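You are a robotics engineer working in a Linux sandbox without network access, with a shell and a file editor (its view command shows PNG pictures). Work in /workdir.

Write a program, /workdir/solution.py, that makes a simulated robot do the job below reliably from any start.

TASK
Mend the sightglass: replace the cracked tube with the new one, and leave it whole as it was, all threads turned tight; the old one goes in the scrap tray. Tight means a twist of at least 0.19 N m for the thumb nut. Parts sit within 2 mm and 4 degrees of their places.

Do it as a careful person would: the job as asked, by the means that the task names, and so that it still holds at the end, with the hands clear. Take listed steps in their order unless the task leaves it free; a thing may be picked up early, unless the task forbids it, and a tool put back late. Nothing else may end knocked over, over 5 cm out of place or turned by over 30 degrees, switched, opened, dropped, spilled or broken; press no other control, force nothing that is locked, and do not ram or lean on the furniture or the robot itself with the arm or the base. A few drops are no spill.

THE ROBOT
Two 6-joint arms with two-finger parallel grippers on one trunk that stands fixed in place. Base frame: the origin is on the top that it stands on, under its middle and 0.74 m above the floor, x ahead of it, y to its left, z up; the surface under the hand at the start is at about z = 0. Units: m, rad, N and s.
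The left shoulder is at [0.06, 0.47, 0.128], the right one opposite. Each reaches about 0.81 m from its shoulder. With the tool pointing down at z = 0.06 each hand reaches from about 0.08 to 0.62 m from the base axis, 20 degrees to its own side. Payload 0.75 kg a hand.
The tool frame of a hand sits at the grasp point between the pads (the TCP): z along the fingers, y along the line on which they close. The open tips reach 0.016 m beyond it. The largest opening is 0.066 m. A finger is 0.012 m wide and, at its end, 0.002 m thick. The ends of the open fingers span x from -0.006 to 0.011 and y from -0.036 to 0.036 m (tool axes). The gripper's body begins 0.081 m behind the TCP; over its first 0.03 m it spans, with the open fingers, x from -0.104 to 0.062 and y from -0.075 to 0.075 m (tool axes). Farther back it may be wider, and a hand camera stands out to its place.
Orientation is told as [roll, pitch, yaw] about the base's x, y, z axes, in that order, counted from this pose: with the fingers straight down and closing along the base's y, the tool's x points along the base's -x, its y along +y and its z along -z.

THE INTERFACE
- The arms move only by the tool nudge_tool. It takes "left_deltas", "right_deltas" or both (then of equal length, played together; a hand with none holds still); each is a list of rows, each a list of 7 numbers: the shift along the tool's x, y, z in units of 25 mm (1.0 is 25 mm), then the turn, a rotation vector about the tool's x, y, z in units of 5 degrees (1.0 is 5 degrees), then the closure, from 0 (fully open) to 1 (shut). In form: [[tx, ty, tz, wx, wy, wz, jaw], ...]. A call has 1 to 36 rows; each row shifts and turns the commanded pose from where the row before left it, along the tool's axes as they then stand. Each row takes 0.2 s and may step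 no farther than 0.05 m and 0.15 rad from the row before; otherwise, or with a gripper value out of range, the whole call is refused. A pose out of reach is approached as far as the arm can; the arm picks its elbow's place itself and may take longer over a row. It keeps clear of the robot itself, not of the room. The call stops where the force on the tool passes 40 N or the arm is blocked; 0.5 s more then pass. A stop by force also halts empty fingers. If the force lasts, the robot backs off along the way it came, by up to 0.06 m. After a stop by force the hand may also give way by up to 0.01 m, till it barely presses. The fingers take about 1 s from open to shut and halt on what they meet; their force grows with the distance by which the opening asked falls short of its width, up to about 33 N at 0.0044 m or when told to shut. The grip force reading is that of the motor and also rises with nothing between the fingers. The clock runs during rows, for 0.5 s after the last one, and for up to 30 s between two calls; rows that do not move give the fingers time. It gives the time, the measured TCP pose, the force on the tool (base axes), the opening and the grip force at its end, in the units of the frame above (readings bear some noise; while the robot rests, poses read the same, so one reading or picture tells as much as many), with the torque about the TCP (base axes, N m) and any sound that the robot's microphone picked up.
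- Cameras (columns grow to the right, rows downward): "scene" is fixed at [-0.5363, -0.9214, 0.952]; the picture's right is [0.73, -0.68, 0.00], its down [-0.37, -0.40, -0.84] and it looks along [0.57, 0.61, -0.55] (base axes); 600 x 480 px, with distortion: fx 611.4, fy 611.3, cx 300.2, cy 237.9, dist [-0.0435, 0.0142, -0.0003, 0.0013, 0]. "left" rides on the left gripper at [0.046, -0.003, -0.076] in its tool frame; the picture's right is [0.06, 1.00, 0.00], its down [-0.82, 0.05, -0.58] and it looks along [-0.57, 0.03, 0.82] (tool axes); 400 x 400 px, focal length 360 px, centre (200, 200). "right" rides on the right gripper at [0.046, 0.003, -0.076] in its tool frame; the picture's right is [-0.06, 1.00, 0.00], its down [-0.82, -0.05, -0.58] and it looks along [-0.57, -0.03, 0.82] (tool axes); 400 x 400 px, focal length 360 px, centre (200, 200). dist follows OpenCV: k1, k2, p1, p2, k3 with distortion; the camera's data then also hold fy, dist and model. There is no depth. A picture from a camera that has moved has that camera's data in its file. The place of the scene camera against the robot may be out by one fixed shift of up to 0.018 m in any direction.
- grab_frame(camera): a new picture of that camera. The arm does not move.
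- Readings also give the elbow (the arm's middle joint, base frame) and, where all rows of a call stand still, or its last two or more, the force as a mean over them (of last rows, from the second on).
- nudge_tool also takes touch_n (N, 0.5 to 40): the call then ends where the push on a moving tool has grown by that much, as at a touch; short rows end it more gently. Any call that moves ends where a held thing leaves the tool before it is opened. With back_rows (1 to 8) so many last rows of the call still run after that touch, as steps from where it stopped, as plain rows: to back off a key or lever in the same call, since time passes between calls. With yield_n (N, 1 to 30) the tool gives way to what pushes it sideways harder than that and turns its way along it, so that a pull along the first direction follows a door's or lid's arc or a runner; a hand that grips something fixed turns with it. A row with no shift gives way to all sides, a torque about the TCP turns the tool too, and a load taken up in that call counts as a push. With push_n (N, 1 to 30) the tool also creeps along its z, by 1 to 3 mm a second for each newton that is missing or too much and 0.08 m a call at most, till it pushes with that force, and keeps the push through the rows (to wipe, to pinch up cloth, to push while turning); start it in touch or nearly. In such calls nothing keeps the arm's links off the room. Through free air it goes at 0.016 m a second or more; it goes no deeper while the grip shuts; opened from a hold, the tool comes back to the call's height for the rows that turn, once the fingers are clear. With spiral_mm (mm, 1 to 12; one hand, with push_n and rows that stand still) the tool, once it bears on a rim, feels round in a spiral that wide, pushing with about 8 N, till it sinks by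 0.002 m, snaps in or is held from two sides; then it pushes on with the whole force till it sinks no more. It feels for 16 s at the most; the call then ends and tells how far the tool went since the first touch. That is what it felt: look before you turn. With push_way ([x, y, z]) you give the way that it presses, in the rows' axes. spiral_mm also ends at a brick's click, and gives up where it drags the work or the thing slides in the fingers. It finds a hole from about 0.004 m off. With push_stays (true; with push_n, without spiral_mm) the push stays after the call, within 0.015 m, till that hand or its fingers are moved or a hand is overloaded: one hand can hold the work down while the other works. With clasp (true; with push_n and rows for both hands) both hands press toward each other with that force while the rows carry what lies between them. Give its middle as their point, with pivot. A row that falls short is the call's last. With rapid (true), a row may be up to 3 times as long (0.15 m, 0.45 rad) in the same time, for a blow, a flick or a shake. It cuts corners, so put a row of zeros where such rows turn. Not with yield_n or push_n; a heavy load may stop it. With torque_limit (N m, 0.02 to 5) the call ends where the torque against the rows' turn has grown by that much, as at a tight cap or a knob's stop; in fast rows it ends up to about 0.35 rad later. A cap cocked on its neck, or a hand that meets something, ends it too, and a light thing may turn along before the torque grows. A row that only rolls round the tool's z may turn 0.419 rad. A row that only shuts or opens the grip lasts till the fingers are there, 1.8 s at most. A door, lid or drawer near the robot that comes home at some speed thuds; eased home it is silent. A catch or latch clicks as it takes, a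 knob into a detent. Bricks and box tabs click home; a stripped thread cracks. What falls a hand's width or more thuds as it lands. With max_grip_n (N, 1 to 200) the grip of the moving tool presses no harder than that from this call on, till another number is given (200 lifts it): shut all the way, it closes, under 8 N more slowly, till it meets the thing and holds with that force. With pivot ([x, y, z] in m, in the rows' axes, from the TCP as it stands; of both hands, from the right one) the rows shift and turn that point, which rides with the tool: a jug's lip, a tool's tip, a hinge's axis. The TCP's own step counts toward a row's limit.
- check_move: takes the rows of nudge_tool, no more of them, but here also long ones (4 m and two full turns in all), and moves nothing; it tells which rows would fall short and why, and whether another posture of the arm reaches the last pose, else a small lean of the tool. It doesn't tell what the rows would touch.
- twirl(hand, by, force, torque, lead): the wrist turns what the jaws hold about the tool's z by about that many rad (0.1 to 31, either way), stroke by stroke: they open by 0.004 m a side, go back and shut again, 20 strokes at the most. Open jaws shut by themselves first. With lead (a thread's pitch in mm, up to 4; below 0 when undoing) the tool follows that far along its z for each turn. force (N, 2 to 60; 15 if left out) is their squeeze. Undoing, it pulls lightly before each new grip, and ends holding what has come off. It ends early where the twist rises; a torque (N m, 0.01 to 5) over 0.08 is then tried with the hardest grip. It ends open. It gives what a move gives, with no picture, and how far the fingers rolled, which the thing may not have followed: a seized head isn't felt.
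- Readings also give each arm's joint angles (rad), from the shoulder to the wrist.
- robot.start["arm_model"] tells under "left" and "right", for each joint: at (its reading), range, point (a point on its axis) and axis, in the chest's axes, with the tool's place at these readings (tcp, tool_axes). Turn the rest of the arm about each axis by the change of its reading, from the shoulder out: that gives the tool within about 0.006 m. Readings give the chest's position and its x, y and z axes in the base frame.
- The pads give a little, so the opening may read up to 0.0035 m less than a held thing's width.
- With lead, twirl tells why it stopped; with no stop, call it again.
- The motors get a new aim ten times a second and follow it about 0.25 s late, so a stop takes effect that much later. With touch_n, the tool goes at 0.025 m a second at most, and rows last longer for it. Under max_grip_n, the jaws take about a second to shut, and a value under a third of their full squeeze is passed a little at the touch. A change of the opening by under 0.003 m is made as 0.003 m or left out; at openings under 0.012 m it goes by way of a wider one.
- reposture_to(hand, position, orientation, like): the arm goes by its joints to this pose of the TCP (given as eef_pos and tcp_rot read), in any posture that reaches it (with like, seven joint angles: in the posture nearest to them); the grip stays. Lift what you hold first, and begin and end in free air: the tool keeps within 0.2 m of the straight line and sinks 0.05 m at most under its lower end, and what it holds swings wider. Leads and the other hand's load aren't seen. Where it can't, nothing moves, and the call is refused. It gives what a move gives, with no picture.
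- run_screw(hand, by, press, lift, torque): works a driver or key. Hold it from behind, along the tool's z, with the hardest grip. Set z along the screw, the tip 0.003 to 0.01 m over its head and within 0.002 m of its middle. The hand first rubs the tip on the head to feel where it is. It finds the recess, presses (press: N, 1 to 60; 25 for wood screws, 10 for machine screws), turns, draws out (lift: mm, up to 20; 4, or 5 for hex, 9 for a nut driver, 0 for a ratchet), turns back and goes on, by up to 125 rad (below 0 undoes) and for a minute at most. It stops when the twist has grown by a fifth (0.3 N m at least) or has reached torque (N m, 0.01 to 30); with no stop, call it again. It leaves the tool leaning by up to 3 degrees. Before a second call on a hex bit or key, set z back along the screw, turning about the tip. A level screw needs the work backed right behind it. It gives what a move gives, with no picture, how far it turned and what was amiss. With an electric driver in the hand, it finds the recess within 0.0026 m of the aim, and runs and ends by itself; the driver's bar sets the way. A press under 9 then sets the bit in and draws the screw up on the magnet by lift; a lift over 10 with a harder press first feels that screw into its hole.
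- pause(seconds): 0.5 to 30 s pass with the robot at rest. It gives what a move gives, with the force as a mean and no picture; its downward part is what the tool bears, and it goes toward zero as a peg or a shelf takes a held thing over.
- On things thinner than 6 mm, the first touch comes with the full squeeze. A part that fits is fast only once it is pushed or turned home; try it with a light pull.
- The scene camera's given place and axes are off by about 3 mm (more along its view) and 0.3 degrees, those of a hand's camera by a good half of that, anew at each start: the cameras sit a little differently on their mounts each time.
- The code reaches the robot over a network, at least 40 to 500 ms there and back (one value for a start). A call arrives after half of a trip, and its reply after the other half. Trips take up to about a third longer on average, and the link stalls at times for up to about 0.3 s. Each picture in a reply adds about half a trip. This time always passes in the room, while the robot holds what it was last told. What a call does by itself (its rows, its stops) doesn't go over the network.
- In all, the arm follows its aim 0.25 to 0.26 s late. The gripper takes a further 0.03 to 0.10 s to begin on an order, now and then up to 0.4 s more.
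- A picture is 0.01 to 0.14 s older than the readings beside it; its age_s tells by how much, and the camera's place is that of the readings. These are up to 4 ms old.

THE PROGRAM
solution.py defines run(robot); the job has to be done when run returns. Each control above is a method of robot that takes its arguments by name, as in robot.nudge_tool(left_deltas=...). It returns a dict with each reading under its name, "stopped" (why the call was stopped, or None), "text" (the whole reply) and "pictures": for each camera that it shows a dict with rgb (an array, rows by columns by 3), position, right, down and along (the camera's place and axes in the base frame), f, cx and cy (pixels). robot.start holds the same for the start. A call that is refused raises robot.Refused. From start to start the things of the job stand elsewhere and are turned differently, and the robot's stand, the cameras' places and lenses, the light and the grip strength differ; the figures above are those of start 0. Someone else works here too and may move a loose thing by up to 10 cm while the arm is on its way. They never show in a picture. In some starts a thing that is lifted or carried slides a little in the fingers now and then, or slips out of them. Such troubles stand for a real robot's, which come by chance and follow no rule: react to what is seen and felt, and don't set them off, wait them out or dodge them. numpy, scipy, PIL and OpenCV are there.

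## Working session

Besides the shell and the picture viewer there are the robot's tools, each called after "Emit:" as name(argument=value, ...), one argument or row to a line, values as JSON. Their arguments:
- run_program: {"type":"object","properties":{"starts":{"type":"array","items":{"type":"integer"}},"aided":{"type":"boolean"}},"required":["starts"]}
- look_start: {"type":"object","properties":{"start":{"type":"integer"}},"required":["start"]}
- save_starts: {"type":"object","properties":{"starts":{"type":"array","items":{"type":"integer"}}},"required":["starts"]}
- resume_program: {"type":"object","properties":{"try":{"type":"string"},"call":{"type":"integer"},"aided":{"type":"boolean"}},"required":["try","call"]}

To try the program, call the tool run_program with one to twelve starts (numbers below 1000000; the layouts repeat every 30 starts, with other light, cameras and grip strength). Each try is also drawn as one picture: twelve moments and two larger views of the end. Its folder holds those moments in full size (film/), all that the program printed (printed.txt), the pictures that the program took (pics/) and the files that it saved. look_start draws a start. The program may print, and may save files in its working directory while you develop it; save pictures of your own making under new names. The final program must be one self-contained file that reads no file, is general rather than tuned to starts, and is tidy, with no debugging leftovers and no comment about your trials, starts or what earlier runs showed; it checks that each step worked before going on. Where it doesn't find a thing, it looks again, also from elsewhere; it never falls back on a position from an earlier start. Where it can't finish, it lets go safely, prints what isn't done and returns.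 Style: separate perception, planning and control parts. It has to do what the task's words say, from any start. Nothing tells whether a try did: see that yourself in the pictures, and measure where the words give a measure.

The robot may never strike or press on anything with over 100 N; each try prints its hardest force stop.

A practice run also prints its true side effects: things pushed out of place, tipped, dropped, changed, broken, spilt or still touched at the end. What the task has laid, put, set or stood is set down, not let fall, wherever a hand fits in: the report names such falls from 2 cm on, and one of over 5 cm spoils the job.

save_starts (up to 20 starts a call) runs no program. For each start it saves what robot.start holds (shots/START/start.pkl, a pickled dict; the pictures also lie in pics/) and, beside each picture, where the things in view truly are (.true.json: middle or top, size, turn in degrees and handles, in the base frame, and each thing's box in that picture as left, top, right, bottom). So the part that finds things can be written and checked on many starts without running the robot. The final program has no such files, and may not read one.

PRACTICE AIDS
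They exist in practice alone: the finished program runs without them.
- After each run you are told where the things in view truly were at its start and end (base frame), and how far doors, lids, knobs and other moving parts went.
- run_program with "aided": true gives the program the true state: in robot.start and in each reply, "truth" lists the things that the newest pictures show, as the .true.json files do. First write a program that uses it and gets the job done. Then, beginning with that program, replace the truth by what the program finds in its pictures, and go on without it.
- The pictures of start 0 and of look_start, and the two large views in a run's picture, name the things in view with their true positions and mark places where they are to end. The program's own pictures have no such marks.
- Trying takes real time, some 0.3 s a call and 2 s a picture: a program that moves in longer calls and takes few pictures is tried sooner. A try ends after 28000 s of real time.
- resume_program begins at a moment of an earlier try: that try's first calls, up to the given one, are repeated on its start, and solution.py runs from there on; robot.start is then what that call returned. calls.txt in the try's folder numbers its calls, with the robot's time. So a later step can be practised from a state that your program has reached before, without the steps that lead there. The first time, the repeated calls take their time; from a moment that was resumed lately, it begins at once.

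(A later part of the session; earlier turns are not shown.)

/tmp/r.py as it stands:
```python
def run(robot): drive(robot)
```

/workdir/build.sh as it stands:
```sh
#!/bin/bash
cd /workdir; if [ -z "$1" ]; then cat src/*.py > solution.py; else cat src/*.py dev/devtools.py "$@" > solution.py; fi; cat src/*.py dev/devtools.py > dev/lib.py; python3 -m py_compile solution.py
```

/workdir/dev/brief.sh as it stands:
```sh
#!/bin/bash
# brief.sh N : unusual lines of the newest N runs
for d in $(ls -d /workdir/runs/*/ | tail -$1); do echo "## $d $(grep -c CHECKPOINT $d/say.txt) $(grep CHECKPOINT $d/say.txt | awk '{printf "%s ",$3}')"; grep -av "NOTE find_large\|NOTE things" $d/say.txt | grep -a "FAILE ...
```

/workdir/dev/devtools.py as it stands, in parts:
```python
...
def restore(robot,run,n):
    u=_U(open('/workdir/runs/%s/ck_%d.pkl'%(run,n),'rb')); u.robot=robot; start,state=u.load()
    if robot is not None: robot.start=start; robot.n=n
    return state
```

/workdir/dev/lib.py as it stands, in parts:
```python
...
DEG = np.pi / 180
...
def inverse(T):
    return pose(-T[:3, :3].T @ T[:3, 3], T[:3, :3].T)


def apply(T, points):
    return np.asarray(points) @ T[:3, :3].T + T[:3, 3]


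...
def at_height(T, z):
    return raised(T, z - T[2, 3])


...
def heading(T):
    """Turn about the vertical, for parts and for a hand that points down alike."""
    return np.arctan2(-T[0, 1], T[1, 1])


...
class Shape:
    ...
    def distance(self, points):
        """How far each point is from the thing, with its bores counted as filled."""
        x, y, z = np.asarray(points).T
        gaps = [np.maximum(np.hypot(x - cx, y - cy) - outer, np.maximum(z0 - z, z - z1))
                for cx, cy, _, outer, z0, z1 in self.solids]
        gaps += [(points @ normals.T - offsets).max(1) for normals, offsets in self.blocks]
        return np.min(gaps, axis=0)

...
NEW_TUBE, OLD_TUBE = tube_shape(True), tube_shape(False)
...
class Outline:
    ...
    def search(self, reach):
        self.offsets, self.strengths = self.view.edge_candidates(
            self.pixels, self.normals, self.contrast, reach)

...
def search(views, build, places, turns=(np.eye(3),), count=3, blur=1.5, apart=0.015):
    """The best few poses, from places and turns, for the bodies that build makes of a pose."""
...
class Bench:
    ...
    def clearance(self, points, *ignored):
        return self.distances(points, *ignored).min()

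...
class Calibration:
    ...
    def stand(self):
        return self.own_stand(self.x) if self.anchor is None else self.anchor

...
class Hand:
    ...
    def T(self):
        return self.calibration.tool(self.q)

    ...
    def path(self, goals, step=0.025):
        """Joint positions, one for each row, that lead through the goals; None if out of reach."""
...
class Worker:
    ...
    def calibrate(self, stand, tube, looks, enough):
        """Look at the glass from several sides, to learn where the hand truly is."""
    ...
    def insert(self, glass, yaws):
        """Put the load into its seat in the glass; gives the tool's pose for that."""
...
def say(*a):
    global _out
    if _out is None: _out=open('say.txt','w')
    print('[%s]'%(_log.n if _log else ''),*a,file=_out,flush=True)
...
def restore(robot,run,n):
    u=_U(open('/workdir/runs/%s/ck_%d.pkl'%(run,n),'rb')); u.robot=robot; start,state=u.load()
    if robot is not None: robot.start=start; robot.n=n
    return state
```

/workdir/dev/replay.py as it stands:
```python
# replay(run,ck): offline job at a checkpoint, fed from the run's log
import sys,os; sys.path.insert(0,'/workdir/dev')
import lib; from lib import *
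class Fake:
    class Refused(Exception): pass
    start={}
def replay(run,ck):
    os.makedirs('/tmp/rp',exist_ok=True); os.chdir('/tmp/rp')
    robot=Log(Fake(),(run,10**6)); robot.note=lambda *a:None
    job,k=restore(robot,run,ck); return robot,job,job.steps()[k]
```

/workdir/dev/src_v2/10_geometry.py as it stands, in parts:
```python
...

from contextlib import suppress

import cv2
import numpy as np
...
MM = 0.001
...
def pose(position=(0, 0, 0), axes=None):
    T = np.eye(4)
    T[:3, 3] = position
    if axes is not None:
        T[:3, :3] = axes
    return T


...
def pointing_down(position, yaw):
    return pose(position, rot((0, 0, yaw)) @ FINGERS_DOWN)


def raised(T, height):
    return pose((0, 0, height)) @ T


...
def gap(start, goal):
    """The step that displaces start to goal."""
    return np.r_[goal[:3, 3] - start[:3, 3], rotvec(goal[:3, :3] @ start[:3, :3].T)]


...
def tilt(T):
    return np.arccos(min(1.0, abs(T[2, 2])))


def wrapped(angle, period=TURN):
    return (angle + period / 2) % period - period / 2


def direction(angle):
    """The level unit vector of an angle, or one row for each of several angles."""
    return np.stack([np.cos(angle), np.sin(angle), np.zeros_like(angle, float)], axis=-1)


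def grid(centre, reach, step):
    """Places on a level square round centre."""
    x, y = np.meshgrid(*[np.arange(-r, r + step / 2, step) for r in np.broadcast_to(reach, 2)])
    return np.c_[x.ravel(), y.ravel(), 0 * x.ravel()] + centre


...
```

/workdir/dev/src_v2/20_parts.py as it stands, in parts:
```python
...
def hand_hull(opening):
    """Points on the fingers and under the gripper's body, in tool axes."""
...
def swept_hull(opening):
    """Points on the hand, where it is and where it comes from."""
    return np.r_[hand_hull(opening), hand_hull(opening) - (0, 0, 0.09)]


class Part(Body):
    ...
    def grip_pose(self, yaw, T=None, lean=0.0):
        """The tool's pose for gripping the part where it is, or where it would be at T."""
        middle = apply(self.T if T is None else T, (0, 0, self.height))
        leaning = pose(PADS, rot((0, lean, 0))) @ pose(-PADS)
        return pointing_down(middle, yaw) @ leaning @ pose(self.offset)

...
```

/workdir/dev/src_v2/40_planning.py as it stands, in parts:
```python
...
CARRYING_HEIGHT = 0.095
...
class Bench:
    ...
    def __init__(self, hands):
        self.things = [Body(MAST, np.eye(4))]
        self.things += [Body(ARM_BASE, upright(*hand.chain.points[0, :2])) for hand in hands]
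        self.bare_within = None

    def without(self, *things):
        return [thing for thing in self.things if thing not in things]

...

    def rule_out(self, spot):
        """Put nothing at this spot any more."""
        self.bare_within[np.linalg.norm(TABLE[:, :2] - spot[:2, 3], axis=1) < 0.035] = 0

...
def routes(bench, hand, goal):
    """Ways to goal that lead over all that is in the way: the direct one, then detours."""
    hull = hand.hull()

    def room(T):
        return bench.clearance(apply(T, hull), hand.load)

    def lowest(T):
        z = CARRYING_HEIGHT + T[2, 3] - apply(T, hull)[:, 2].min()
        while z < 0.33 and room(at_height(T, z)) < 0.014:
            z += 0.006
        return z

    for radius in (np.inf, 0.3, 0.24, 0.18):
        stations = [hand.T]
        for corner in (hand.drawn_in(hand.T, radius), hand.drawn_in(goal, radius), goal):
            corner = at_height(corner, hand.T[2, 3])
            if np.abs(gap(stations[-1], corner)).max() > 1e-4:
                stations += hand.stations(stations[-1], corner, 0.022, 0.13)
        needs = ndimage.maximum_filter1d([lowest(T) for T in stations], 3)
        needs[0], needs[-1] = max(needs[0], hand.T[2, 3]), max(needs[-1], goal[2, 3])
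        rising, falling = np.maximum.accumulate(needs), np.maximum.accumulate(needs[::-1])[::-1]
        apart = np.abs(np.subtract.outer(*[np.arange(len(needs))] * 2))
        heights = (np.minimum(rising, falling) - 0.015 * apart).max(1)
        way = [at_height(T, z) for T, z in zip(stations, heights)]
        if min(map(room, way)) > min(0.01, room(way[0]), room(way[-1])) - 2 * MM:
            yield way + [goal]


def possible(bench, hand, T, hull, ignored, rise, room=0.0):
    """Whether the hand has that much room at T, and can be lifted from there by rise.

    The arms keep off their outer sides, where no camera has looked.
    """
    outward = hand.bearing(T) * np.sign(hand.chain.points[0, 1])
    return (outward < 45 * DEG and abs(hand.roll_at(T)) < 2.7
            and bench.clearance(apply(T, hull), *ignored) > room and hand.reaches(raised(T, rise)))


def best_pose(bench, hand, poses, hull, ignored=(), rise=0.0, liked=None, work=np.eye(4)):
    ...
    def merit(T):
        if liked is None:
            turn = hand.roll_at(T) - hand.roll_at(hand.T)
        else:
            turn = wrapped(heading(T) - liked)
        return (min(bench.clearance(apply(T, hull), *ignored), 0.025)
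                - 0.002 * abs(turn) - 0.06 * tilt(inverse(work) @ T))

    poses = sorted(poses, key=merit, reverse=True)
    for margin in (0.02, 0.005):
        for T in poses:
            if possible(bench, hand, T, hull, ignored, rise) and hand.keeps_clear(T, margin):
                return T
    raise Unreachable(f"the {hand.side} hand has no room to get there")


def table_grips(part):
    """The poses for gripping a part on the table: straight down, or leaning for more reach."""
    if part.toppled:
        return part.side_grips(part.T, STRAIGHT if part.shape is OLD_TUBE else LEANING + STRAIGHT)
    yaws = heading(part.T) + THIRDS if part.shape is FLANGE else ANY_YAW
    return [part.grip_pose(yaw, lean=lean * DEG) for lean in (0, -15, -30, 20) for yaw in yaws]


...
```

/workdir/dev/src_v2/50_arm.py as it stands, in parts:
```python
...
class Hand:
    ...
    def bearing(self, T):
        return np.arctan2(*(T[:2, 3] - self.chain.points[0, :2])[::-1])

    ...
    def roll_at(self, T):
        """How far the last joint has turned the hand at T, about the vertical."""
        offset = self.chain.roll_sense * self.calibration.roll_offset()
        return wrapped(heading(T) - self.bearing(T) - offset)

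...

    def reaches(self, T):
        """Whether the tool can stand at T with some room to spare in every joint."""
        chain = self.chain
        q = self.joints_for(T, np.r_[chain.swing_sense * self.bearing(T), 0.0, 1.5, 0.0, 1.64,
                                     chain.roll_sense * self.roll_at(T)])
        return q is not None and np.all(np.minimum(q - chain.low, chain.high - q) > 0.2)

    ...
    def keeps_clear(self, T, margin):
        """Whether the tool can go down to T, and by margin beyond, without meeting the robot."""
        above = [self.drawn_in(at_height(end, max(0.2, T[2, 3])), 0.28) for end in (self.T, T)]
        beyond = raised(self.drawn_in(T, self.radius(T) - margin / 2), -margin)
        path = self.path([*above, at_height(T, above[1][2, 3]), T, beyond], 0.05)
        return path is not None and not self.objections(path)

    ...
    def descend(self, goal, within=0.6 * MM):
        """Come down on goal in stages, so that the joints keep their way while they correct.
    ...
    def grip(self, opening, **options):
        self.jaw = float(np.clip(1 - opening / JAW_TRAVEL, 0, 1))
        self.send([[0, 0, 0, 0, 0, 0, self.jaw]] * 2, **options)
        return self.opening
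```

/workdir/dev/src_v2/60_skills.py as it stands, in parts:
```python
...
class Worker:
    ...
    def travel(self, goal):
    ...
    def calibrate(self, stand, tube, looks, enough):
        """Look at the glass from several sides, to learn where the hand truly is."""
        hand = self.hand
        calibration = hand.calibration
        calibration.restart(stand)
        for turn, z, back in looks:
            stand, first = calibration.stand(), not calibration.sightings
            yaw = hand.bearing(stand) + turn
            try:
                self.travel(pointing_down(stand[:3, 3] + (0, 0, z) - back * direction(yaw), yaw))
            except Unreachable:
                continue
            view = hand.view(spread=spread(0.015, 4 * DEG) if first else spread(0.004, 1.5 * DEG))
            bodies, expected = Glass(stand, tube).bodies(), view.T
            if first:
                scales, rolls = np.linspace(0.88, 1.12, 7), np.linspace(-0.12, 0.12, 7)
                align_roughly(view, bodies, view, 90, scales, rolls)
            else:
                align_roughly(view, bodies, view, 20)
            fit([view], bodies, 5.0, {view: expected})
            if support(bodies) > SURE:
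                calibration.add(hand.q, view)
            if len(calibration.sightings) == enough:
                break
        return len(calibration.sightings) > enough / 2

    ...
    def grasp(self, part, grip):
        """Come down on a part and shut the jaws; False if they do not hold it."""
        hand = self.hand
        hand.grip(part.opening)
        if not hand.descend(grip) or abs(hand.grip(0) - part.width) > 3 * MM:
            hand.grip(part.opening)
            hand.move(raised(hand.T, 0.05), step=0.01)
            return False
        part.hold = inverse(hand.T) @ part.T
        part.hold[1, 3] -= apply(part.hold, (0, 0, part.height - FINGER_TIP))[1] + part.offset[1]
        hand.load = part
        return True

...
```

```bash
cd /workdir && cat > /tmp/t198.py <<'E'
import sys; sys.path.insert(0,'/workdir/dev')
from replay import *
import lib
robot,job,step=replay('075_start198',853)
lib._log=None
r=job.right
r.calibrate(job.glass.stand.T,NEW_TUBE,job.FAR_LOOKS,4)
h=r.hand; b=job.bench
print(robot.n,h.T[:3,3],heading(h.T)/DEG, job.glass.stand.T[:3,3])
hull=h.hull()
for th in b.things:
    d=th.shape.distance(apply(inverse(th.T),apply(h.T,hull)))
    if d.min()<0.05: print([n for n,v in vars(lib).items() if v is th.shape],d.min(),apply(h.T,hull)[d.argmin()])
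for z in np.arange(.2,.34,.02): print(round(z,2),b.clearance(apply(at_height(h.T,z),hull)))
print([ (t['name'],t.get('centre'),t.get('size')) for t in robot.start['truth'] if 'mast' in t['name'] or 'camera' in t['name']])
E
python3 /tmp/t198.py
```

```text
863 [0.05 0.01 0.23] 56.18108306766761 [0.11 0.11 0.  ]
['MAST'] 0.0013700901094717 [-0.04  0.    0.31]
0.2 -0.004379539329184657
0.22 -0.004379539329184657
0.24 0.004790202137891171
0.26 0.012267487011898448
0.28 0.012267487011898448
0.3 0.020235447472753895
0.32 0.0247369317979233
0.34 0.028926647713750496
[]
```

View /workdir/start0/pics/000_scene.png

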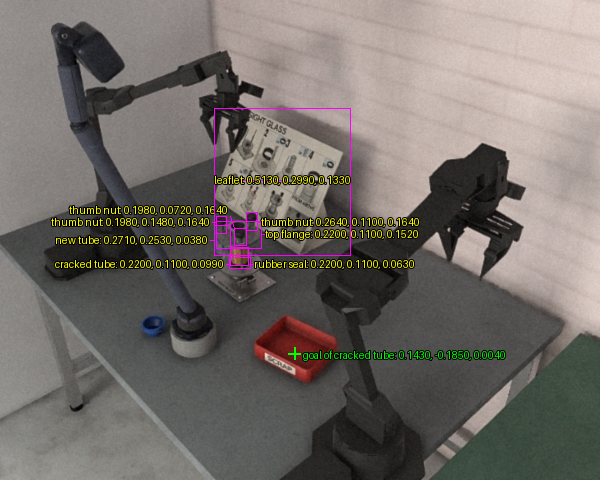

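```bash
cd /workdir && python3 - <<'E'
import re
def sub(path,a,b):
    s=open(path).read(); assert s.count(a)==1,(path,a,s.count(a)); open(path,'w').write(s.replace(a,b))
sub('src/20_parts.py','''    """Points on the hand, where it is and where it comes from."""
    return np.r_[hand_hull(opening), hand_hull(opening) - (0, 0, 0.09)]
''','''    """Points on the hand and in the space that it comes through, with a margin round its body."""
    body = [grid((-0.021, 0, -z), (0.091, 0.084), 0.014) for z in np.arange(0.081, 0.2, 0.014)]
    return np.concatenate([hand_hull(opening), hand_hull(opening) - (0, 0, 0.09), *body])
''')
sub('src/40_planning.py','''        self.bare_within = None

''','''        self.bare_within = None
        self.snags = []

''')
sub('src/40_planning.py','''    def rule_out(self, spot):''','''    def snags_near(self, T):
        """How often a hand has met something on its way down to about this pose."""
        steps = (gap(snag, T) for snag in self.snags)
        return sum(np.linalg.norm(step[:3]) < 0.01 and np.linalg.norm(step[3:]) < 40 * DEG
                   for step in steps)

    def rule_out(self, spot):''')
sub('src/40_planning.py','''    def lowest(T):
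        z = CARRYING_HEIGHT + T[2, 3] - apply(T, hull)[:, 2].min()
        while z < 0.33 and room(at_height(T, z)) < 0.014:
            z += 0.006
        return z

    for radius in (np.inf, 0.3, 0.24, 0.18):
''','''    def lowest(T, margin):
        z = CARRYING_HEIGHT + T[2, 3] - apply(T, hull)[:, 2].min()
        while z < 0.33 and room(at_height(T, z)) < margin:
            z += 0.006
        return z

    for margin, radius in product((0.014, 0.004), (np.inf, 0.3, 0.24, 0.18)):
''')
sub('src/40_planning.py','[lowest(T) for T in stations]','[lowest(T, margin) for T in stations]')
sub('src/10_geometry.py','from contextlib import suppress\n','from contextlib import suppress\nfrom itertools import product\n')
sub('src/40_planning.py','''def possible(bench, hand, T, hull, ignored, rise, room=0.0):
    """Whether the hand has that much room at T, and can be lifted from there by rise.

    The arms keep off their outer sides, where no camera has looked.
    """
    outward = hand.bearing(T) * np.sign(hand.chain.points[0, 1])
    return (outward < 45 * DEG and abs(hand.roll_at(T)) < 2.7
            and bench.clearance(apply(T, hull), *ignored) > room and hand.reaches(raised(T, rise)))
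''','''def possible(bench, hand, T, hull, ignored, rise, room=0.0, spare=0.2):
    """Whether the hand has that much room at T, and can be lifted from there by rise.

    The arms keep off their outer sides, where no camera has looked.
    """
    outward = hand.bearing(T) * np.sign(hand.chain.points[0, 1])
    return (outward < 45 * DEG and abs(hand.roll_at(T)) < 2.7
            and bench.clearance(apply(T, hull), *ignored) > room
            and hand.reaches(raised(T, rise), spare))
''')
sub('src/40_planning.py','''        if liked is None:
            turn = hand.roll_at(T) - hand.roll_at(hand.T)
        else:
            turn = wrapped(heading(T) - liked)
        return (min(bench.clearance(apply(T, hull), *ignored), 0.025)
                - 0.002 * abs(turn) - 0.06 * tilt(inverse(work) @ T))

    poses = sorted(poses, key=merit, reverse=True)
    for margin in (0.02, 0.005):
        for T in poses:
            if possible(bench, hand, T, hull, ignored, rise) and hand.keeps_clear(T, margin):
                return T
''','''        if liked is None:
            turning = 0.002 * abs(hand.roll_at(T) - hand.roll_at(hand.T))
        else:
            turning = 0.01 * abs(wrapped(heading(T) - liked))
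        return (min(bench.clearance(apply(T, hull), *ignored), 0.025)
                - turning - 0.06 * tilt(inverse(work) @ T) - 0.04 * bench.snags_near(T))

    poses = sorted(poses, key=merit, reverse=True)
    for margin, spare in ((0.02, 0.2), (0.005, 0.06)):
        for T in poses:
            if (possible(bench, hand, T, hull, ignored, rise, spare=spare)
                    and hand.keeps_clear(T, margin)):
                return T
''')
sub('src/40_planning.py','''    return [part.grip_pose(yaw, lean=lean * DEG) for lean in (0, -15, -30, 20) for yaw in yaws]''',
'''    leans = np.array([0, -15, -30, 20, 35]) * DEG
    return [part.grip_pose(yaw, lean=lean) for lean in leans for yaw in yaws]''')
sub('src/50_arm.py','''    def reaches(self, T):
        """Whether the tool can stand at T with some room to spare in every joint."""''','''    def reaches(self, T, spare):
        """Whether the tool can stand at T with that angle to spare in every joint."""''')
sub('src/50_arm.py','chain.high - q) > 0.2)','chain.high - q) > spare)')
sub('src/60_skills.py','''            try:
                self.travel(pointing_down(stand[:3, 3] + (0, 0, z) - back * direction(yaw), yaw))
            except Unreachable:
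''','''            look = pointing_down(stand[:3, 3] + (0, 0, z) - back * direction(yaw), yaw)
            if self.bench.clearance(apply(look, hand.hull())) < 0.016:
                continue
            try:
                self.travel(look)
            except Unreachable:
''')
sub('src/60_skills.py','''        if not hand.descend(grip) or abs(hand.grip(0) - part.width) > 3 * MM:
            hand.grip(part.opening)
''','''        arrived = hand.descend(grip)
        if not arrived:
            self.bench.snags.append(grip)
        if not arrived or abs(hand.grip(0) - part.width) > 3 * MM:
            hand.grip(part.opening)
''')
E
./build.sh; ls shots | head -50 | tr '\n' ' '; grep -n "reaches(" src/*.py
```

```text
0 1 10 11 12 13 14 15 16 17 18 19 2 20 21 22 23 24 25 26 27 28 29 3 4 5 6 7 8 9 src/40_planning.py:95:            and hand.reaches(raised(T, rise), spare))
src/50_arm.py:301:    def reaches(self, T, spare):
```

```bash
cd /workdir && cat > /tmp/looks.py <<'E'
import sys,glob,re; sys.path.insert(0,'/workdir/dev')
from replay import *
import lib
seen={}
for d in sorted(glob.glob('/workdir/runs/0[6-7]*_start*'))[::-1]:
    s=int(d.split('start')[1])%30
    if s in seen or not os.path.exists(d+'/say.txt'): continue
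    m=re.search(r'CHECKPOINT (\d+) tighten_nuts',open(d+'/say.txt',errors='ignore').read())
    if not m: continue
    try: job,k=restore(None,os.path.basename(d),int(m.group(1)))
    except Exception as e: continue
    seen[s]=job
for s in sorted(seen):
    job=seen[s]; st=job.glass.stand.T; out=[]
    for w,looks,things in ((job.left,job.NEAR_LOOKS,job.bench.things[:3]),(job.right,job.FAR_LOOKS,job.bench.things)):
        h=w.hand; row=''
        for turn,z,back in looks:
            yaw=h.bearing(st)+turn; T=pointing_down(st[:3,3]+(0,0,z)-back*direction(yaw),yaw)
            c=min(t.shape.distance(apply(inverse(t.T),apply(T,hand_hull(0.066)))).min() for t in things)
            row+='%4.0f%s'%(min(c,.099)*1e3,' ' if h.reaches(T,0.0) else 'x')
        out.append(row)
    print('%2d'%s,st[:2,3],'|'.join(out))
E
python3 /tmp/looks.py
```

```text
 3 [0.17 0.11]   99   99   99   99   99   99   86   99 |  87   69   42   53   62x  99   50   47x
 4 [0.17 0.11]   99   99   99   99   99   99   84   99 |  86   69   36   52   61x  99   45   45x
 6 [0.13 0.11]   99   59   90   87   95   86   74   90 |  73   71    8   52   60x  87   28   19x
 7 [0.17 0.11]   99   99   99   99   99   99   85   99 |  87   69   37   53   62x  99   44   45x
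 8 [0.16 0.11]   99   94   99   99   99   99   79   99 |  87   69   29   53   61x  99   42   45x
 9 [0.17 0.11]   99   99   99   99   99   99   87   99 |  87   68   41   53   62x  99   47   46x
10 [0.17 0.06]   98   98   89   99   95   99   73   99 |  87   68   41   54   63   99   65   37 
11 [0.17 0.11]   99   99   99   99   99   99   88   99 |  86   69   42   53   62x  99   47   48x
12 [0.17 0.11]   99   99   99   99   99   99   86   99 |  86   69   40   53   62x  99   48   45x
13 [0.17 0.11]   99   99   99   99   99   99   83   99 |  87   69   38   53   62x  99   47   45x
14 [0.17 0.11]   99   99   99   99   99   99   87   99 |  86   68   40   53   62x  99   46   46x
15 [0.17 0.11]   99   99   99   99   99   99   87   99 |  86   69   42   53   61x  99   49   47x
17 [0.17 0.11]   99   99   99   99   99   99   84   99 |  87   69   40   53   61x  99   49   45x
18 [0.11 0.11]   98   55   82   75   85   76   74   84 |  64   71   -0   45   60x  81   23    9x
19 [0.17 0.11]   99   99   99   99   99   99   86   99 |  86   68   41   52   62x  99   48   46x
20 [0.18 0.11]   99   99   99   99   99   99   87   99 |  86   69   43   53   62x  99   51   48x
21 [0.17 0.11]   99   99   99   99   99   99   88   99 |  86   68   43   53   62x  99   49   48x
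22 [0.16 0.11]   99   96   99   99   99   99   81   99 |  86   69   31   52   62x  99   42   45x
23 [0.16 0.11]   99   98   99   99   99   99   80   99 |  87   69   32   53   62x  99   44   45x
24 [0.17 0.06]   95   95   87   99   95   99   71   99 |  87   69   41   53   62   99   65   33 
25 [0.22 0.12]   99   99   99   99   99   99   99   99 |  86   68   64   55   64x  99   72   59x
```

```bash
cd /workdir && python3 - <<'E'
s=open('dev/devtools.py').read()
s=s.replace("    if robot is not None: robot.start=start; robot.n=n\n","    if robot is not None: robot.start=start; robot.n=n\n    state[0].bench.__dict__.setdefault('snags',[])\n")
open('dev/devtools.py','w').write(s)
E
echo "def run(robot): drive(robot,('075_start198',853))" > /tmp/r.py; ./build.sh dev/trace.py /tmp/r.py
```

```text
(no output)
```

Emit:
resume_program(
  try="075_start198",
  call=853,
  aided=true,
)

```text
start 198: the program ran to its end; ended at 1624 s after 58 calls; force stops 0; side effects: none; picture: runs/076_start198/film.png
truly, at the start (base frame, m): new tube middle [0.065, 0.303, 0.038], turned 127.0 degrees; top flange middle [0.12, 0.11, 0.152], turned -90.0 degrees; thumb nut middle [0.164, 0.11, 0.164], turned -90.0 degrees; thumb nut middle [0.098, 0.148, 0.164], turned -90.0 degrees; thumb nut middle [0.098, 0.072, 0.164], turned -90.0 degrees; cracked tube middle [0.12, 0.11, 0.099], turned -90.0 degrees; scrap tray top [0.261, -0.081, 0.004], turned -124.0 degrees; leaflet middle [0.375, 0.312, 0.133], turned -75.0 degrees
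truly, at the end (base frame, m): rubber seal middle [0.121, 0.109, 0.063], turned -89.0 degrees; new tube middle [0.12, 0.109, 0.099], turned 127.0 degrees; top flange middle [0.119, 0.11, 0.152], turned -90.0 degrees; thumb nut middle [0.164, 0.11, 0.164], turned -84.0 degrees; thumb nut middle [0.098, 0.148, 0.164], turned -117.0 degrees; thumb nut middle [0.098, 0.072, 0.164], turned 161.0 degrees; cracked tube middle [0.26, -0.076, 0.042], turned -104.0 degrees; leaflet middle [0.375, 0.312, 0.133], turned -75.0 degrees
```

```bash
cd /workdir && dev/brief.sh 1; echo "def run(robot): drive(robot,('075_start196',466))" > /tmp/r.py; ./build.sh dev/trace.py /tmp/r.py
```

```text
## /workdir/runs/076_start198/ 1 911 
[889]   hold cracked tube [-0.49 -0.1   6.36  0.09  0.62  0.  ] NOTE slid
```

Emit:
resume_program(
  try="075_start196",
  call=466,
  aided=true,
)

```text
start 196: the program ran to its end; ended at 1618 s after 406 calls; force stops 0; side effects: none; picture: runs/077_start196/film.png
truly, at the start (base frame, m): new tube middle [0.324, 0.223, 0.038], turned -162.0 degrees; top flange middle [0.17, 0.01, 0.152], turned -90.0 degrees; thumb nut middle [0.214, 0.01, 0.164], turned -90.0 degrees; thumb nut middle [0.148, 0.048, 0.164], turned -90.0 degrees; thumb nut middle [0.148, -0.028, 0.164], turned -90.0 degrees; cracked tube middle [0.17, 0.01, 0.099], turned -90.0 degrees; scrap tray top [0.135, -0.196, 0.004], turned -61.0 degrees; scrap tray middle [0.135, -0.196, 0.02], turned -61.0 degrees; leaflet middle [0.478, 0.268, 0.133], turned -88.0 degrees
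truly, at the end (base frame, m): rubber seal middle [0.171, 0.009, 0.063], turned -90.0 degrees; new tube middle [0.17, 0.009, 0.099], turned -161.0 degrees; rubber seal middle [0.17, 0.009, 0.134], turned -123.0 degrees; top flange middle [0.17, 0.009, 0.152], turned -90.0 degrees; thumb nut middle [0.214, 0.01, 0.164], turned -58.0 degrees; thumb nut middle [0.148, 0.048, 0.164], turned -39.0 degrees; thumb nut middle [0.148, -0.028, 0.164], turned -19.0 degrees; cracked tube middle [0.132, -0.195, 0.042], turned -90.0 degrees; scrap tray top [0.135, -0.196, 0.004], turned -61.0 degrees; leaflet middle [0.478, 0.268, 0.133], turned -88.0 degrees; scrap tray middle [0.135, -0.196, 0.02], turned -61.0 degrees
```

```bash
cd /workdir && dev/brief.sh 1; echo "def run(robot): drive(robot,('075_start206',495))" > /tmp/r.py; ./build.sh dev/trace.py /tmp/r.py
```

```text
## /workdir/runs/077_start196/ 3 655 818 872 
```

Emit:
resume_program(
  try="075_start206",
  call=495,
  aided=true,
)

```text
start 206: the program ran to its end; ended at 1575 s after 459 calls; force stops 0; side effects: none; picture: runs/078_start206/film.png
truly, at the start (base frame, m): new tube middle [0.128, 0.221, 0.038], turned -178.0 degrees; top flange middle [0.12, 0.06, 0.152], turned -90.0 degrees; thumb nut middle [0.164, 0.06, 0.164], turned -90.0 degrees; thumb nut middle [0.098, 0.098, 0.164], turned -90.0 degrees; thumb nut middle [0.098, 0.022, 0.164], turned -90.0 degrees; cracked tube middle [0.12, 0.06, 0.099], turned -90.0 degrees; scrap tray top [0.197, -0.144, 0.004], turned -94.0 degrees; leaflet middle [0.346, 0.306, 0.133], turned -76.0 degrees; scrap tray middle [0.197, -0.144, 0.02], turned -94.0 degrees
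truly, at the end (base frame, m): rubber seal middle [0.12, 0.061, 0.063], turned -89.0 degrees; new tube middle [0.12, 0.061, 0.099], turned 152.0 degrees; rubber seal middle [0.12, 0.061, 0.134], turned -135.0 degrees; top flange middle [0.12, 0.06, 0.152], turned -90.0 degrees; thumb nut middle [0.164, 0.06, 0.164], turned -49.0 degrees; thumb nut middle [0.098, 0.098, 0.164], turned -65.0 degrees; thumb nut middle [0.098, 0.022, 0.164], turned -153.0 degrees; cracked tube middle [0.198, -0.143, 0.042], turned -60.0 degrees; leaflet middle [0.346, 0.306, 0.133], turned -76.0 degrees
```

```bash
cd /workdir && dev/brief.sh 1
```

```text
## /workdir/runs/078_start206/ 3 725 895 954 
[623] grasp ['thumb nut'] False t1068 p [200.38 212.21  87.73] yaw150  w36.0 Fz-7 Tz0.01 TRUE [0.143, 0.168] foot 0.0 tilt 0
```

```bash
cd /workdir && grep -a -A14 "grasp.*False" runs/078_start206/say.txt | cut -c1-200; grep -a "grasp.*False\|locate" runs/075_start206/say.txt | tail -5 | cut -c1-200; echo 'def run(robot): drive(robot)' > /tmp/r.py; ./build.sh dev/trace.py /tmp/r.py
```

```text
[623] grasp ['thumb nut'] False t1068 p [200.38 212.21  87.73] yaw150  w36.0 Fz-7 Tz0.01 TRUE [0.143, 0.168] foot 0.0 tilt 0
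[627]   fit find_on_table b:0.61/43 body[ 0.32 -0.68  0.12 -0.02 -0.01 -0.  ]
[627]   fit find_on_table b:0.20/57 body[ 0.37  0.22 -0.18 -0.01 -0.   -0.  ]
[627]   fit find_on_table b:0.18/33 body[-0.12 -0.59  0.   -0.    0.   -0.  ]
[627] locate ['thumb nut'] True t1070 p [200.08 209.6  111.23] yaw150  w66.0 Fz-4 Tz-0.01 TRUE [0.143, 0.168] foot 0.0 tilt 0
[632]   fit find_on_table b:0.66/47 body[-0.01 -0.62  1.06  0.01 -0.01  0.  ]
[632]   fit find_on_table b:0.15/48 body[ 0.32 -0.88  0.06  0.   -0.    0.  ]
[632]   fit find_on_table b:0.10/47 body[ 0.98 -0.09  0.01  0.    0.   -0.  ]
[632] locate ['thumb nut'] True t1082 p [154.73 200.15 108.18] yaw75  w66.0 Fz4 Tz-0.05 TRUE [0.143, 0.168] foot 0.0 tilt 0
[637] descend  True t1091 p [148.35 176.68  39.69] yaw75 miss [ 0.21 -0.12  0.13  0.08 -0.02 -0.09] w36.0 Fz3 Tz-0.10 
[638] grasp ['thumb nut'] True t1092 p [148.63 176.47  39.3 ] yaw75  w24.5 Fz10 Tz-0.12 TRUE [0.144, 0.168] foot 0.0 tilt 0
[643]   fit find_hold b:0.79/56 body[ 0.8  -0.16  0.52 -0.04 -0.17  0.  ]
[643]   fit find_hold b:0.81/55 body[-0.18 -0.15  0.24 -0.05 -0.56 -0.  ]
[643]   fit find_hold b:0.80/56 body[ 0.7  -0.16 -2.38 -0.05 -0.4  -0.  ]
[643]   fit find_hold b:0.81/55 body[-2.13 -0.12  2.83 -0.05 -0.85 -0.  ]
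[672] grasp ['thumb nut'] False t1123 p [151.9  166.97 157.4 ] yaw-32  w35.9 Fz-6 Tz0.00 TRUE [0.143, 0.168] foot 0.0 tilt 0
[676] locate ['thumb nut'] True t1126 p [150.44 171.06 118.41] yaw-30  w64.8 Fz17 Tz-0.06 TRUE [0.143, 0.168] foot 0.0 tilt 0
[680] grasp ['thumb nut'] False t1132 p [152.   167.42 157.35] yaw-32  w35.7 Fz-6 Tz0.02 TRUE [0.143, 0.168] foot 0.0 tilt 0
[684] locate ['thumb nut'] True t1135 p [150.13 170.42 118.72] yaw-30  w64.6 Fz18 Tz-0.14 TRUE [0.143, 0.168] foot 0.0 tilt 0
[688] grasp ['thumb nut'] False t1141 p [151.33 166.2  158.04] yaw-31  w35.5 Fz-6 Tz0.05 TRUE [0.143, 0.168] foot 0.0 tilt 0
```

Emit:
run_program(
  starts=[207,208,209,210,211,212,300,301,302,303,304,305],
  aided=true,
)

```text
start 207: the program ran to its end; ended at 1456 s after 914 calls; force stops 0; side effects: none; picture: runs/079_start207/film.png
truly, at the start (base frame, m): rubber seal middle [0.22, 0.11, 0.063], turned -90.0 degrees; new tube middle [0.288, 0.275, 0.038], turned 146.0 degrees; top flange middle [0.22, 0.11, 0.152], turned -90.0 degrees; thumb nut middle [0.264, 0.11, 0.164], turned -90.0 degrees; thumb nut middle [0.198, 0.148, 0.164], turned -90.0 degrees; thumb nut middle [0.198, 0.072, 0.164], turned -90.0 degrees; cracked tube middle [0.22, 0.11, 0.099], turned -90.0 degrees; scrap tray top [0.246, -0.216, 0.004], turned -123.0 degrees; leaflet middle [0.506, 0.252, 0.133], turned -81.0 degrees; scrap tray middle [0.246, -0.216, 0.02], turned -123.0 degrees
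truly, at the end (base frame, m): new tube middle [0.219, 0.111, 0.099], turned 116.0 degrees; rubber seal middle [0.22, 0.11, 0.134], turned -122.0 degrees; top flange middle [0.22, 0.111, 0.152], turned -90.0 degrees; thumb nut middle [0.264, 0.11, 0.164], turned -161.0 degrees; thumb nut middle [0.198, 0.148, 0.164], turned -55.0 degrees; thumb nut middle [0.198, 0.072, 0.164], turned -102.0 degrees; cracked tube middle [0.251, -0.213, 0.042], turned -120.0 degrees; scrap tray top [0.246, -0.216, 0.004], turned -123.0 degrees; scrap tray middle [0.246, -0.216, 0.02], turned -123.0 degrees; leaflet middle [0.506, 0.252, 0.133], turned -81.0 degrees

start 208: the program ran to its end; ended at 1426 s after 888 calls; force stops 0; side effects: none; picture: runs/079_start208/film.png
truly, at the start (base frame, m): new tube middle [0.183, 0.305, 0.038], turned -12.0 degrees; top flange middle [0.17, 0.11, 0.152], turned -90.0 degrees; thumb nut middle [0.214, 0.11, 0.164], turned -90.0 degrees; thumb nut middle [0.148, 0.148, 0.164], turned -90.0 degrees; thumb nut middle [0.148, 0.072, 0.164], turned -90.0 degrees; cracked tube middle [0.17, 0.11, 0.099], turned -90.0 degrees; scrap tray top [0.252, -0.155, 0.004], turned -124.0 degrees; leaflet middle [0.463, 0.228, 0.133], turned -92.0 degrees; scrap tray middle [0.252, -0.155, 0.02], turned -124.0 degrees
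truly, at the end (base frame, m): rubber seal middle [0.171, 0.11, 0.063], turned -90.0 degrees; new tube middle [0.171, 0.109, 0.099], turned -41.0 degrees; rubber seal middle [0.171, 0.109, 0.134], turned -105.0 degrees; top flange middle [0.17, 0.109, 0.152], turned -90.0 degrees; thumb nut middle [0.214, 0.11, 0.164], turned -44.0 degrees; thumb nut middle [0.148, 0.148, 0.164], turned -30.0 degrees; thumb nut middle [0.148, 0.072, 0.164], turned -26.0 degrees; cracked tube middle [0.254, -0.153, 0.042], turned -105.0 degrees; leaflet middle [0.463, 0.228, 0.133], turned -92.0 degrees

start 209: the program ran to its end; ended at 1499 s after 839 calls; force stops 0; side effects: none; picture: runs/079_start209/film.png
truly, at the start (base frame, m): new tube middle [0.21, 0.479, 0.038], turned -43.0 degrees; top flange middle [0.17, 0.11, 0.152], turned -90.0 degrees; thumb nut middle [0.214, 0.11, 0.164], turned -90.0 degrees; thumb nut middle [0.148, 0.148, 0.164], turned -90.0 degrees; thumb nut middle [0.148, 0.072, 0.164], turned -90.0 degrees; cracked tube middle [0.17, 0.11, 0.099], turned -90.0 degrees; scrap tray top [0.158, -0.096, 0.004], turned -116.0 degrees; leaflet middle [0.445, 0.289, 0.133], turned -74.0 degrees
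truly, at the end (base frame, m): new tube middle [0.17, 0.109, 0.099], turned -149.0 degrees; rubber seal middle [0.17, 0.109, 0.134], turned -74.0 degrees; top flange middle [0.17, 0.11, 0.152], turned -90.0 degrees; thumb nut middle [0.214, 0.11, 0.164], turned -97.0 degrees; thumb nut middle [0.148, 0.148, 0.164], turned -51.0 degrees; thumb nut middle [0.148, 0.072, 0.164], turned -23.0 degrees; cracked tube middle [0.158, -0.092, 0.042], turned -88.0 degrees; scrap tray top [0.159, -0.096, 0.004], turned -116.0 degrees; leaflet middle [0.445, 0.289, 0.133], turned -74.0 degrees

start 210: the program ran to its end; ended at 1443 s after 830 calls; force stops 0; side effects: none; picture: runs/079_start210/film.png
truly, at the start (base frame, m): rubber seal middle [0.22, 0.11, 0.063], turned -90.0 degrees; new tube middle [0.271, 0.253, 0.038], turned 127.0 degrees; top flange middle [0.22, 0.11, 0.152], turned -90.0 degrees; thumb nut middle [0.264, 0.11, 0.164], turned -90.0 degrees; thumb nut middle [0.198, 0.148, 0.164], turned -90.0 degrees; thumb nut middle [0.198, 0.072, 0.164], turned -90.0 degrees; cracked tube middle [0.22, 0.11, 0.099], turned -90.0 degrees; scrap tray top [0.143, -0.185, 0.004], turned -78.0 degrees; leaflet middle [0.513, 0.299, 0.133], turned -92.0 degrees
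truly, at the end (base frame, m): rubber seal middle [0.221, 0.109, 0.063], turned -90.0 degrees; new tube middle [0.221, 0.109, 0.099], turned 81.0 degrees; rubber seal middle [0.221, 0.109, 0.134], turned -114.0 degrees; top flange middle [0.22, 0.109, 0.152], turned -90.0 degrees; thumb nut middle [0.264, 0.11, 0.164], turned -120.0 degrees; thumb nut middle [0.198, 0.148, 0.164], turned -35.0 degrees; thumb nut middle [0.198, 0.072, 0.164], turned -54.0 degrees; cracked tube middle [0.143, -0.184, 0.042], turned -120.0 degrees; leaflet middle [0.513, 0.299, 0.133], turned -92.0 degrees; scrap tray middle [0.143, -0.185, 0.02], turned -78.0 degrees

start 211: the program ran to its end; ended at 1666 s after 968 calls; force stops 0; side effects: none; picture: runs/079_start211/film.png
truly, at the start (base frame, m): new tube middle [0.276, 0.314, 0.038], turned -121.0 degrees; top flange middle [0.22, 0.11, 0.152], turned -90.0 degrees; thumb nut middle [0.264, 0.11, 0.164], turned -90.0 degrees; thumb nut middle [0.198, 0.148, 0.164], turned -90.0 degrees; thumb nut middle [0.198, 0.072, 0.164], turned -90.0 degrees; cracked tube middle [0.22, 0.11, 0.099], turned -90.0 degrees; scrap tray top [0.287, -0.086, 0.004], turned -70.0 degrees; leaflet middle [0.488, 0.256, 0.133], turned -89.0 degrees
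truly, at the end (base frame, m): new tube middle [0.221, 0.111, 0.099], turned -151.0 degrees; rubber seal middle [0.221, 0.111, 0.135], turned -120.0 degrees; top flange middle [0.221, 0.109, 0.153], turned -90.0 degrees; thumb nut middle [0.264, 0.11, 0.164], turned 89.0 degrees; thumb nut middle [0.198, 0.148, 0.164], turned 160.0 degrees; thumb nut middle [0.198, 0.072, 0.164], turned -123.0 degrees; cracked tube middle [0.287, -0.088, 0.042], turned -120.0 degrees; leaflet middle [0.488, 0.256, 0.133], turned -89.0 degrees

start 212: the program ran to its end; ended at 1458 s after 933 calls; force stops 0; side effects: none; picture: runs/079_start212/film.png
truly, at the start (base frame, m): rubber seal middle [0.17, 0.11, 0.063], turned -90.0 degrees; new tube middle [0.177, 0.252, 0.038], turned 138.0 degrees; top flange middle [0.17, 0.11, 0.152], turned -90.0 degrees; thumb nut middle [0.214, 0.11, 0.164], turned -90.0 degrees; thumb nut middle [0.148, 0.148, 0.164], turned -90.0 degrees; thumb nut middle [0.148, 0.072, 0.164], turned -90.0 degrees; cracked tube middle [0.17, 0.11, 0.099], turned -90.0 degrees; scrap tray top [0.119, -0.193, 0.004], turned -103.0 degrees; leaflet middle [0.454, 0.189, 0.133], turned -87.0 degrees
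truly, at the end (base frame, m): rubber seal middle [0.17, 0.11, 0.063], turned -92.0 degrees; new tube middle [0.17, 0.11, 0.099], turned 78.0 degrees; rubber seal middle [0.17, 0.111, 0.134], turned -123.0 degrees; top flange middle [0.171, 0.11, 0.152], turned -90.0 degrees; thumb nut middle [0.214, 0.11, 0.164], turned -42.0 degrees; thumb nut middle [0.148, 0.148, 0.164], turned -41.0 degrees; thumb nut middle [0.148, 0.072, 0.164], turned -42.0 degrees; cracked tube middle [0.12, -0.191, 0.042], turned -67.0 degrees; scrap tray top [0.119, -0.193, 0.004], turned -103.0 degrees; leaflet middle [0.454, 0.189, 0.133], turned -87.0 degrees; scrap tray middle [0.119, -0.193, 0.02], turned -103.0 degrees

start 300: the program ran to its end; ended at 1520 s after 868 calls; force stops 0; side effects: none; picture: runs/079_start300/film.png
truly, at the start (base frame, m): new tube middle [0.271, 0.253, 0.038], turned 127.0 degrees; top flange middle [0.22, 0.11, 0.152], turned -90.0 degrees; thumb nut middle [0.264, 0.11, 0.164], turned -90.0 degrees; thumb nut middle [0.198, 0.148, 0.164], turned -90.0 degrees; thumb nut middle [0.198, 0.072, 0.164], turned -90.0 degrees; cracked tube middle [0.22, 0.11, 0.099], turned -90.0 degrees; scrap tray top [0.143, -0.185, 0.004], turned -78.0 degrees; leaflet middle [0.513, 0.299, 0.133], turned -92.0 degrees
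truly, at the end (base frame, m): rubber seal middle [0.221, 0.11, 0.063], turned -90.0 degrees; new tube middle [0.221, 0.109, 0.099], turned 142.0 degrees; rubber seal middle [0.222, 0.109, 0.134], turned -120.0 degrees; top flange middle [0.22, 0.11, 0.152], turned -90.0 degrees; thumb nut middle [0.264, 0.11, 0.164], turned -120.0 degrees; thumb nut middle [0.198, 0.148, 0.164], turned -35.0 degrees; thumb nut middle [0.198, 0.072, 0.164], turned -58.0 degrees; cracked tube middle [0.142, -0.183, 0.042], turned -120.0 degrees; leaflet middle [0.513, 0.299, 0.133], turned -92.0 degrees; scrap tray middle [0.143, -0.185, 0.02], turned -78.0 degrees

start 301: the program ran to its end; ended at 1324 s after 839 calls; force stops 0; side effects: none; picture: runs/079_start301/film.png
truly, at the start (base frame, m): rubber seal middle [0.22, 0.11, 0.063], turned -90.0 degrees; new tube middle [0.276, 0.314, 0.038], turned -121.0 degrees; top flange middle [0.22, 0.11, 0.152], turned -90.0 degrees; thumb nut middle [0.264, 0.11, 0.164], turned -90.0 degrees; thumb nut middle [0.198, 0.148, 0.164], turned -90.0 degrees; thumb nut middle [0.198, 0.072, 0.164], turned -90.0 degrees; cracked tube middle [0.22, 0.11, 0.099], turned -90.0 degrees; scrap tray top [0.287, -0.086, 0.004], turned -70.0 degrees; leaflet middle [0.488, 0.256, 0.133], turned -89.0 degrees
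truly, at the end (base frame, m): rubber seal middle [0.221, 0.11, 0.063], turned -91.0 degrees; new tube middle [0.22, 0.11, 0.099], turned -151.0 degrees; top flange middle [0.22, 0.11, 0.152], turned -90.0 degrees; thumb nut middle [0.264, 0.11, 0.164], turned -125.0 degrees; thumb nut middle [0.198, 0.148, 0.164], turned -75.0 degrees; thumb nut middle [0.198, 0.072, 0.164], turned -50.0 degrees; cracked tube middle [0.287, -0.087, 0.042], turned -137.0 degrees; scrap tray top [0.287, -0.086, 0.004], turned -70.0 degrees; leaflet middle [0.488, 0.256, 0.133], turned -89.0 degrees

start 302: the program ran to its end; ended at 1397 s after 855 calls; force stops 0; side effects: none; picture: runs/079_start302/film.png
truly, at the start (base frame, m): new tube middle [0.177, 0.252, 0.038], turned 138.0 degrees; top flange middle [0.17, 0.11, 0.152], turned -90.0 degrees; thumb nut middle [0.214, 0.11, 0.164], turned -90.0 degrees; thumb nut middle [0.148, 0.148, 0.164], turned -90.0 degrees; thumb nut middle [0.148, 0.072, 0.164], turned -90.0 degrees; cracked tube middle [0.17, 0.11, 0.099], turned -90.0 degrees; scrap tray top [0.119, -0.193, 0.004], turned -103.0 degrees; leaflet middle [0.454, 0.189, 0.133], turned -87.0 degrees
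truly, at the end (base frame, m): rubber seal middle [0.17, 0.11, 0.063], turned -90.0 degrees; new tube middle [0.17, 0.11, 0.099], turned 77.0 degrees; rubber seal middle [0.17, 0.11, 0.134], turned -123.0 degrees; top flange middle [0.169, 0.11, 0.152], turned -90.0 degrees; thumb nut middle [0.214, 0.11, 0.164], turned -42.0 degrees; thumb nut middle [0.148, 0.148, 0.164], turned -23.0 degrees; thumb nut middle [0.148, 0.072, 0.164], turned -33.0 degrees; cracked tube middle [0.12, -0.19, 0.042], turned -75.0 degrees; leaflet middle [0.454, 0.189, 0.133], turned -87.0 degrees; scrap tray middle [0.119, -0.193, 0.02], turned -103.0 degrees

start 303: the program ran to its end; ended at 1388 s after 828 calls; force stops 0; side effects: none; picture: runs/079_start303/film.png
truly, at the start (base frame, m): rubber seal middle [0.17, 0.11, 0.063], turned -90.0 degrees; new tube middle [0.051, 0.316, 0.038], turned 94.0 degrees; top flange middle [0.17, 0.11, 0.152], turned -90.0 degrees; thumb nut middle [0.214, 0.11, 0.164], turned -90.0 degrees; thumb nut middle [0.148, 0.148, 0.164], turned -90.0 degrees; thumb nut middle [0.148, 0.072, 0.164], turned -90.0 degrees; cracked tube middle [0.17, 0.11, 0.099], turned -90.0 degrees; scrap tray top [0.336, -0.1, 0.004], turned -111.0 degrees; leaflet middle [0.422, 0.431, 0.133], turned -75.0 degrees
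truly, at the end (base frame, m): rubber seal middle [0.17, 0.11, 0.063], turned -90.0 degrees; new tube middle [0.17, 0.11, 0.099], turned 63.0 degrees; rubber seal middle [0.17, 0.11, 0.134], turned -135.0 degrees; top flange middle [0.17, 0.109, 0.152], turned -90.0 degrees; thumb nut middle [0.214, 0.11, 0.164], turned -71.0 degrees; thumb nut middle [0.148, 0.148, 0.164], turned -39.0 degrees; thumb nut middle [0.148, 0.072, 0.164], turned -23.0 degrees; cracked tube middle [0.337, -0.101, 0.042], turned -135.0 degrees; scrap tray top [0.336, -0.1, 0.004], turned -111.0 degrees; leaflet middle [0.422, 0.431, 0.133], turned -75.0 degrees

start 304: the program ran to its end; ended at 1664 s after 864 calls; force stops 0; side effects: none; picture: runs/079_start304/film.png
truly, at the start (base frame, m): new tube middle [0.033, 0.313, 0.038], turned 145.0 degrees; top flange middle [0.17, 0.11, 0.152], turned -90.0 degrees; thumb nut middle [0.214, 0.11, 0.164], turned -90.0 degrees; thumb nut middle [0.148, 0.148, 0.164], turned -90.0 degrees; thumb nut middle [0.148, 0.072, 0.164], turned -90.0 degrees; cracked tube middle [0.17, 0.11, 0.099], turned -90.0 degrees; scrap tray top [0.26, -0.135, 0.004], turned -85.0 degrees; leaflet middle [0.424, 0.314, 0.133], turned -77.0 degrees
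truly, at the end (base frame, m): rubber seal middle [0.17, 0.11, 0.063], turned -90.0 degrees; new tube middle [0.17, 0.11, 0.099], turned 130.0 degrees; rubber seal middle [0.169, 0.11, 0.134], turned -149.0 degrees; top flange middle [0.169, 0.11, 0.152], turned -90.0 degrees; thumb nut middle [0.214, 0.11, 0.164], turned -81.0 degrees; thumb nut middle [0.148, 0.148, 0.164], turned -35.0 degrees; thumb nut middle [0.148, 0.072, 0.164], turned -37.0 degrees; cracked tube middle [0.26, -0.137, 0.042], turned -119.0 degrees; leaflet middle [0.424, 0.314, 0.133], turned -77.0 degrees

start 305: the program ran to its end; ended at 1550 s after 905 calls; force stops 0; side effects: none; picture: runs/079_start305/film.png
truly, at the start (base frame, m): new tube middle [0.015, 0.102, 0.038], turned 33.0 degrees; top flange middle [0.17, 0.11, 0.152], turned -90.0 degrees; thumb nut middle [0.214, 0.11, 0.164], turned -90.0 degrees; thumb nut middle [0.148, 0.148, 0.164], turned -90.0 degrees; thumb nut middle [0.148, 0.072, 0.164], turned -90.0 degrees; cracked tube middle [0.17, 0.11, 0.099], turned -90.0 degrees; scrap tray top [0.198, -0.226, 0.004], turned -66.0 degrees; leaflet middle [0.453, 0.317, 0.133], turned -81.0 degrees; scrap tray middle [0.198, -0.226, 0.02], turned -66.0 degrees
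truly, at the end (base frame, m): rubber seal middle [0.17, 0.11, 0.063], turned -91.0 degrees; new tube middle [0.17, 0.11, 0.099], turned 18.0 degrees; rubber seal middle [0.17, 0.11, 0.134], turned -75.0 degrees; top flange middle [0.17, 0.11, 0.152], turned -90.0 degrees; thumb nut middle [0.214, 0.11, 0.164], turned -69.0 degrees; thumb nut middle [0.148, 0.148, 0.164], turned -82.0 degrees; thumb nut middle [0.148, 0.072, 0.164], turned -41.0 degrees; cracked tube middle [0.196, -0.226, 0.042], turned -75.0 degrees; leaflet middle [0.453, 0.317, 0.133], turned -81.0 degrees; scrap tray middle [0.198, -0.226, 0.02], turned -66.0 degrees
```

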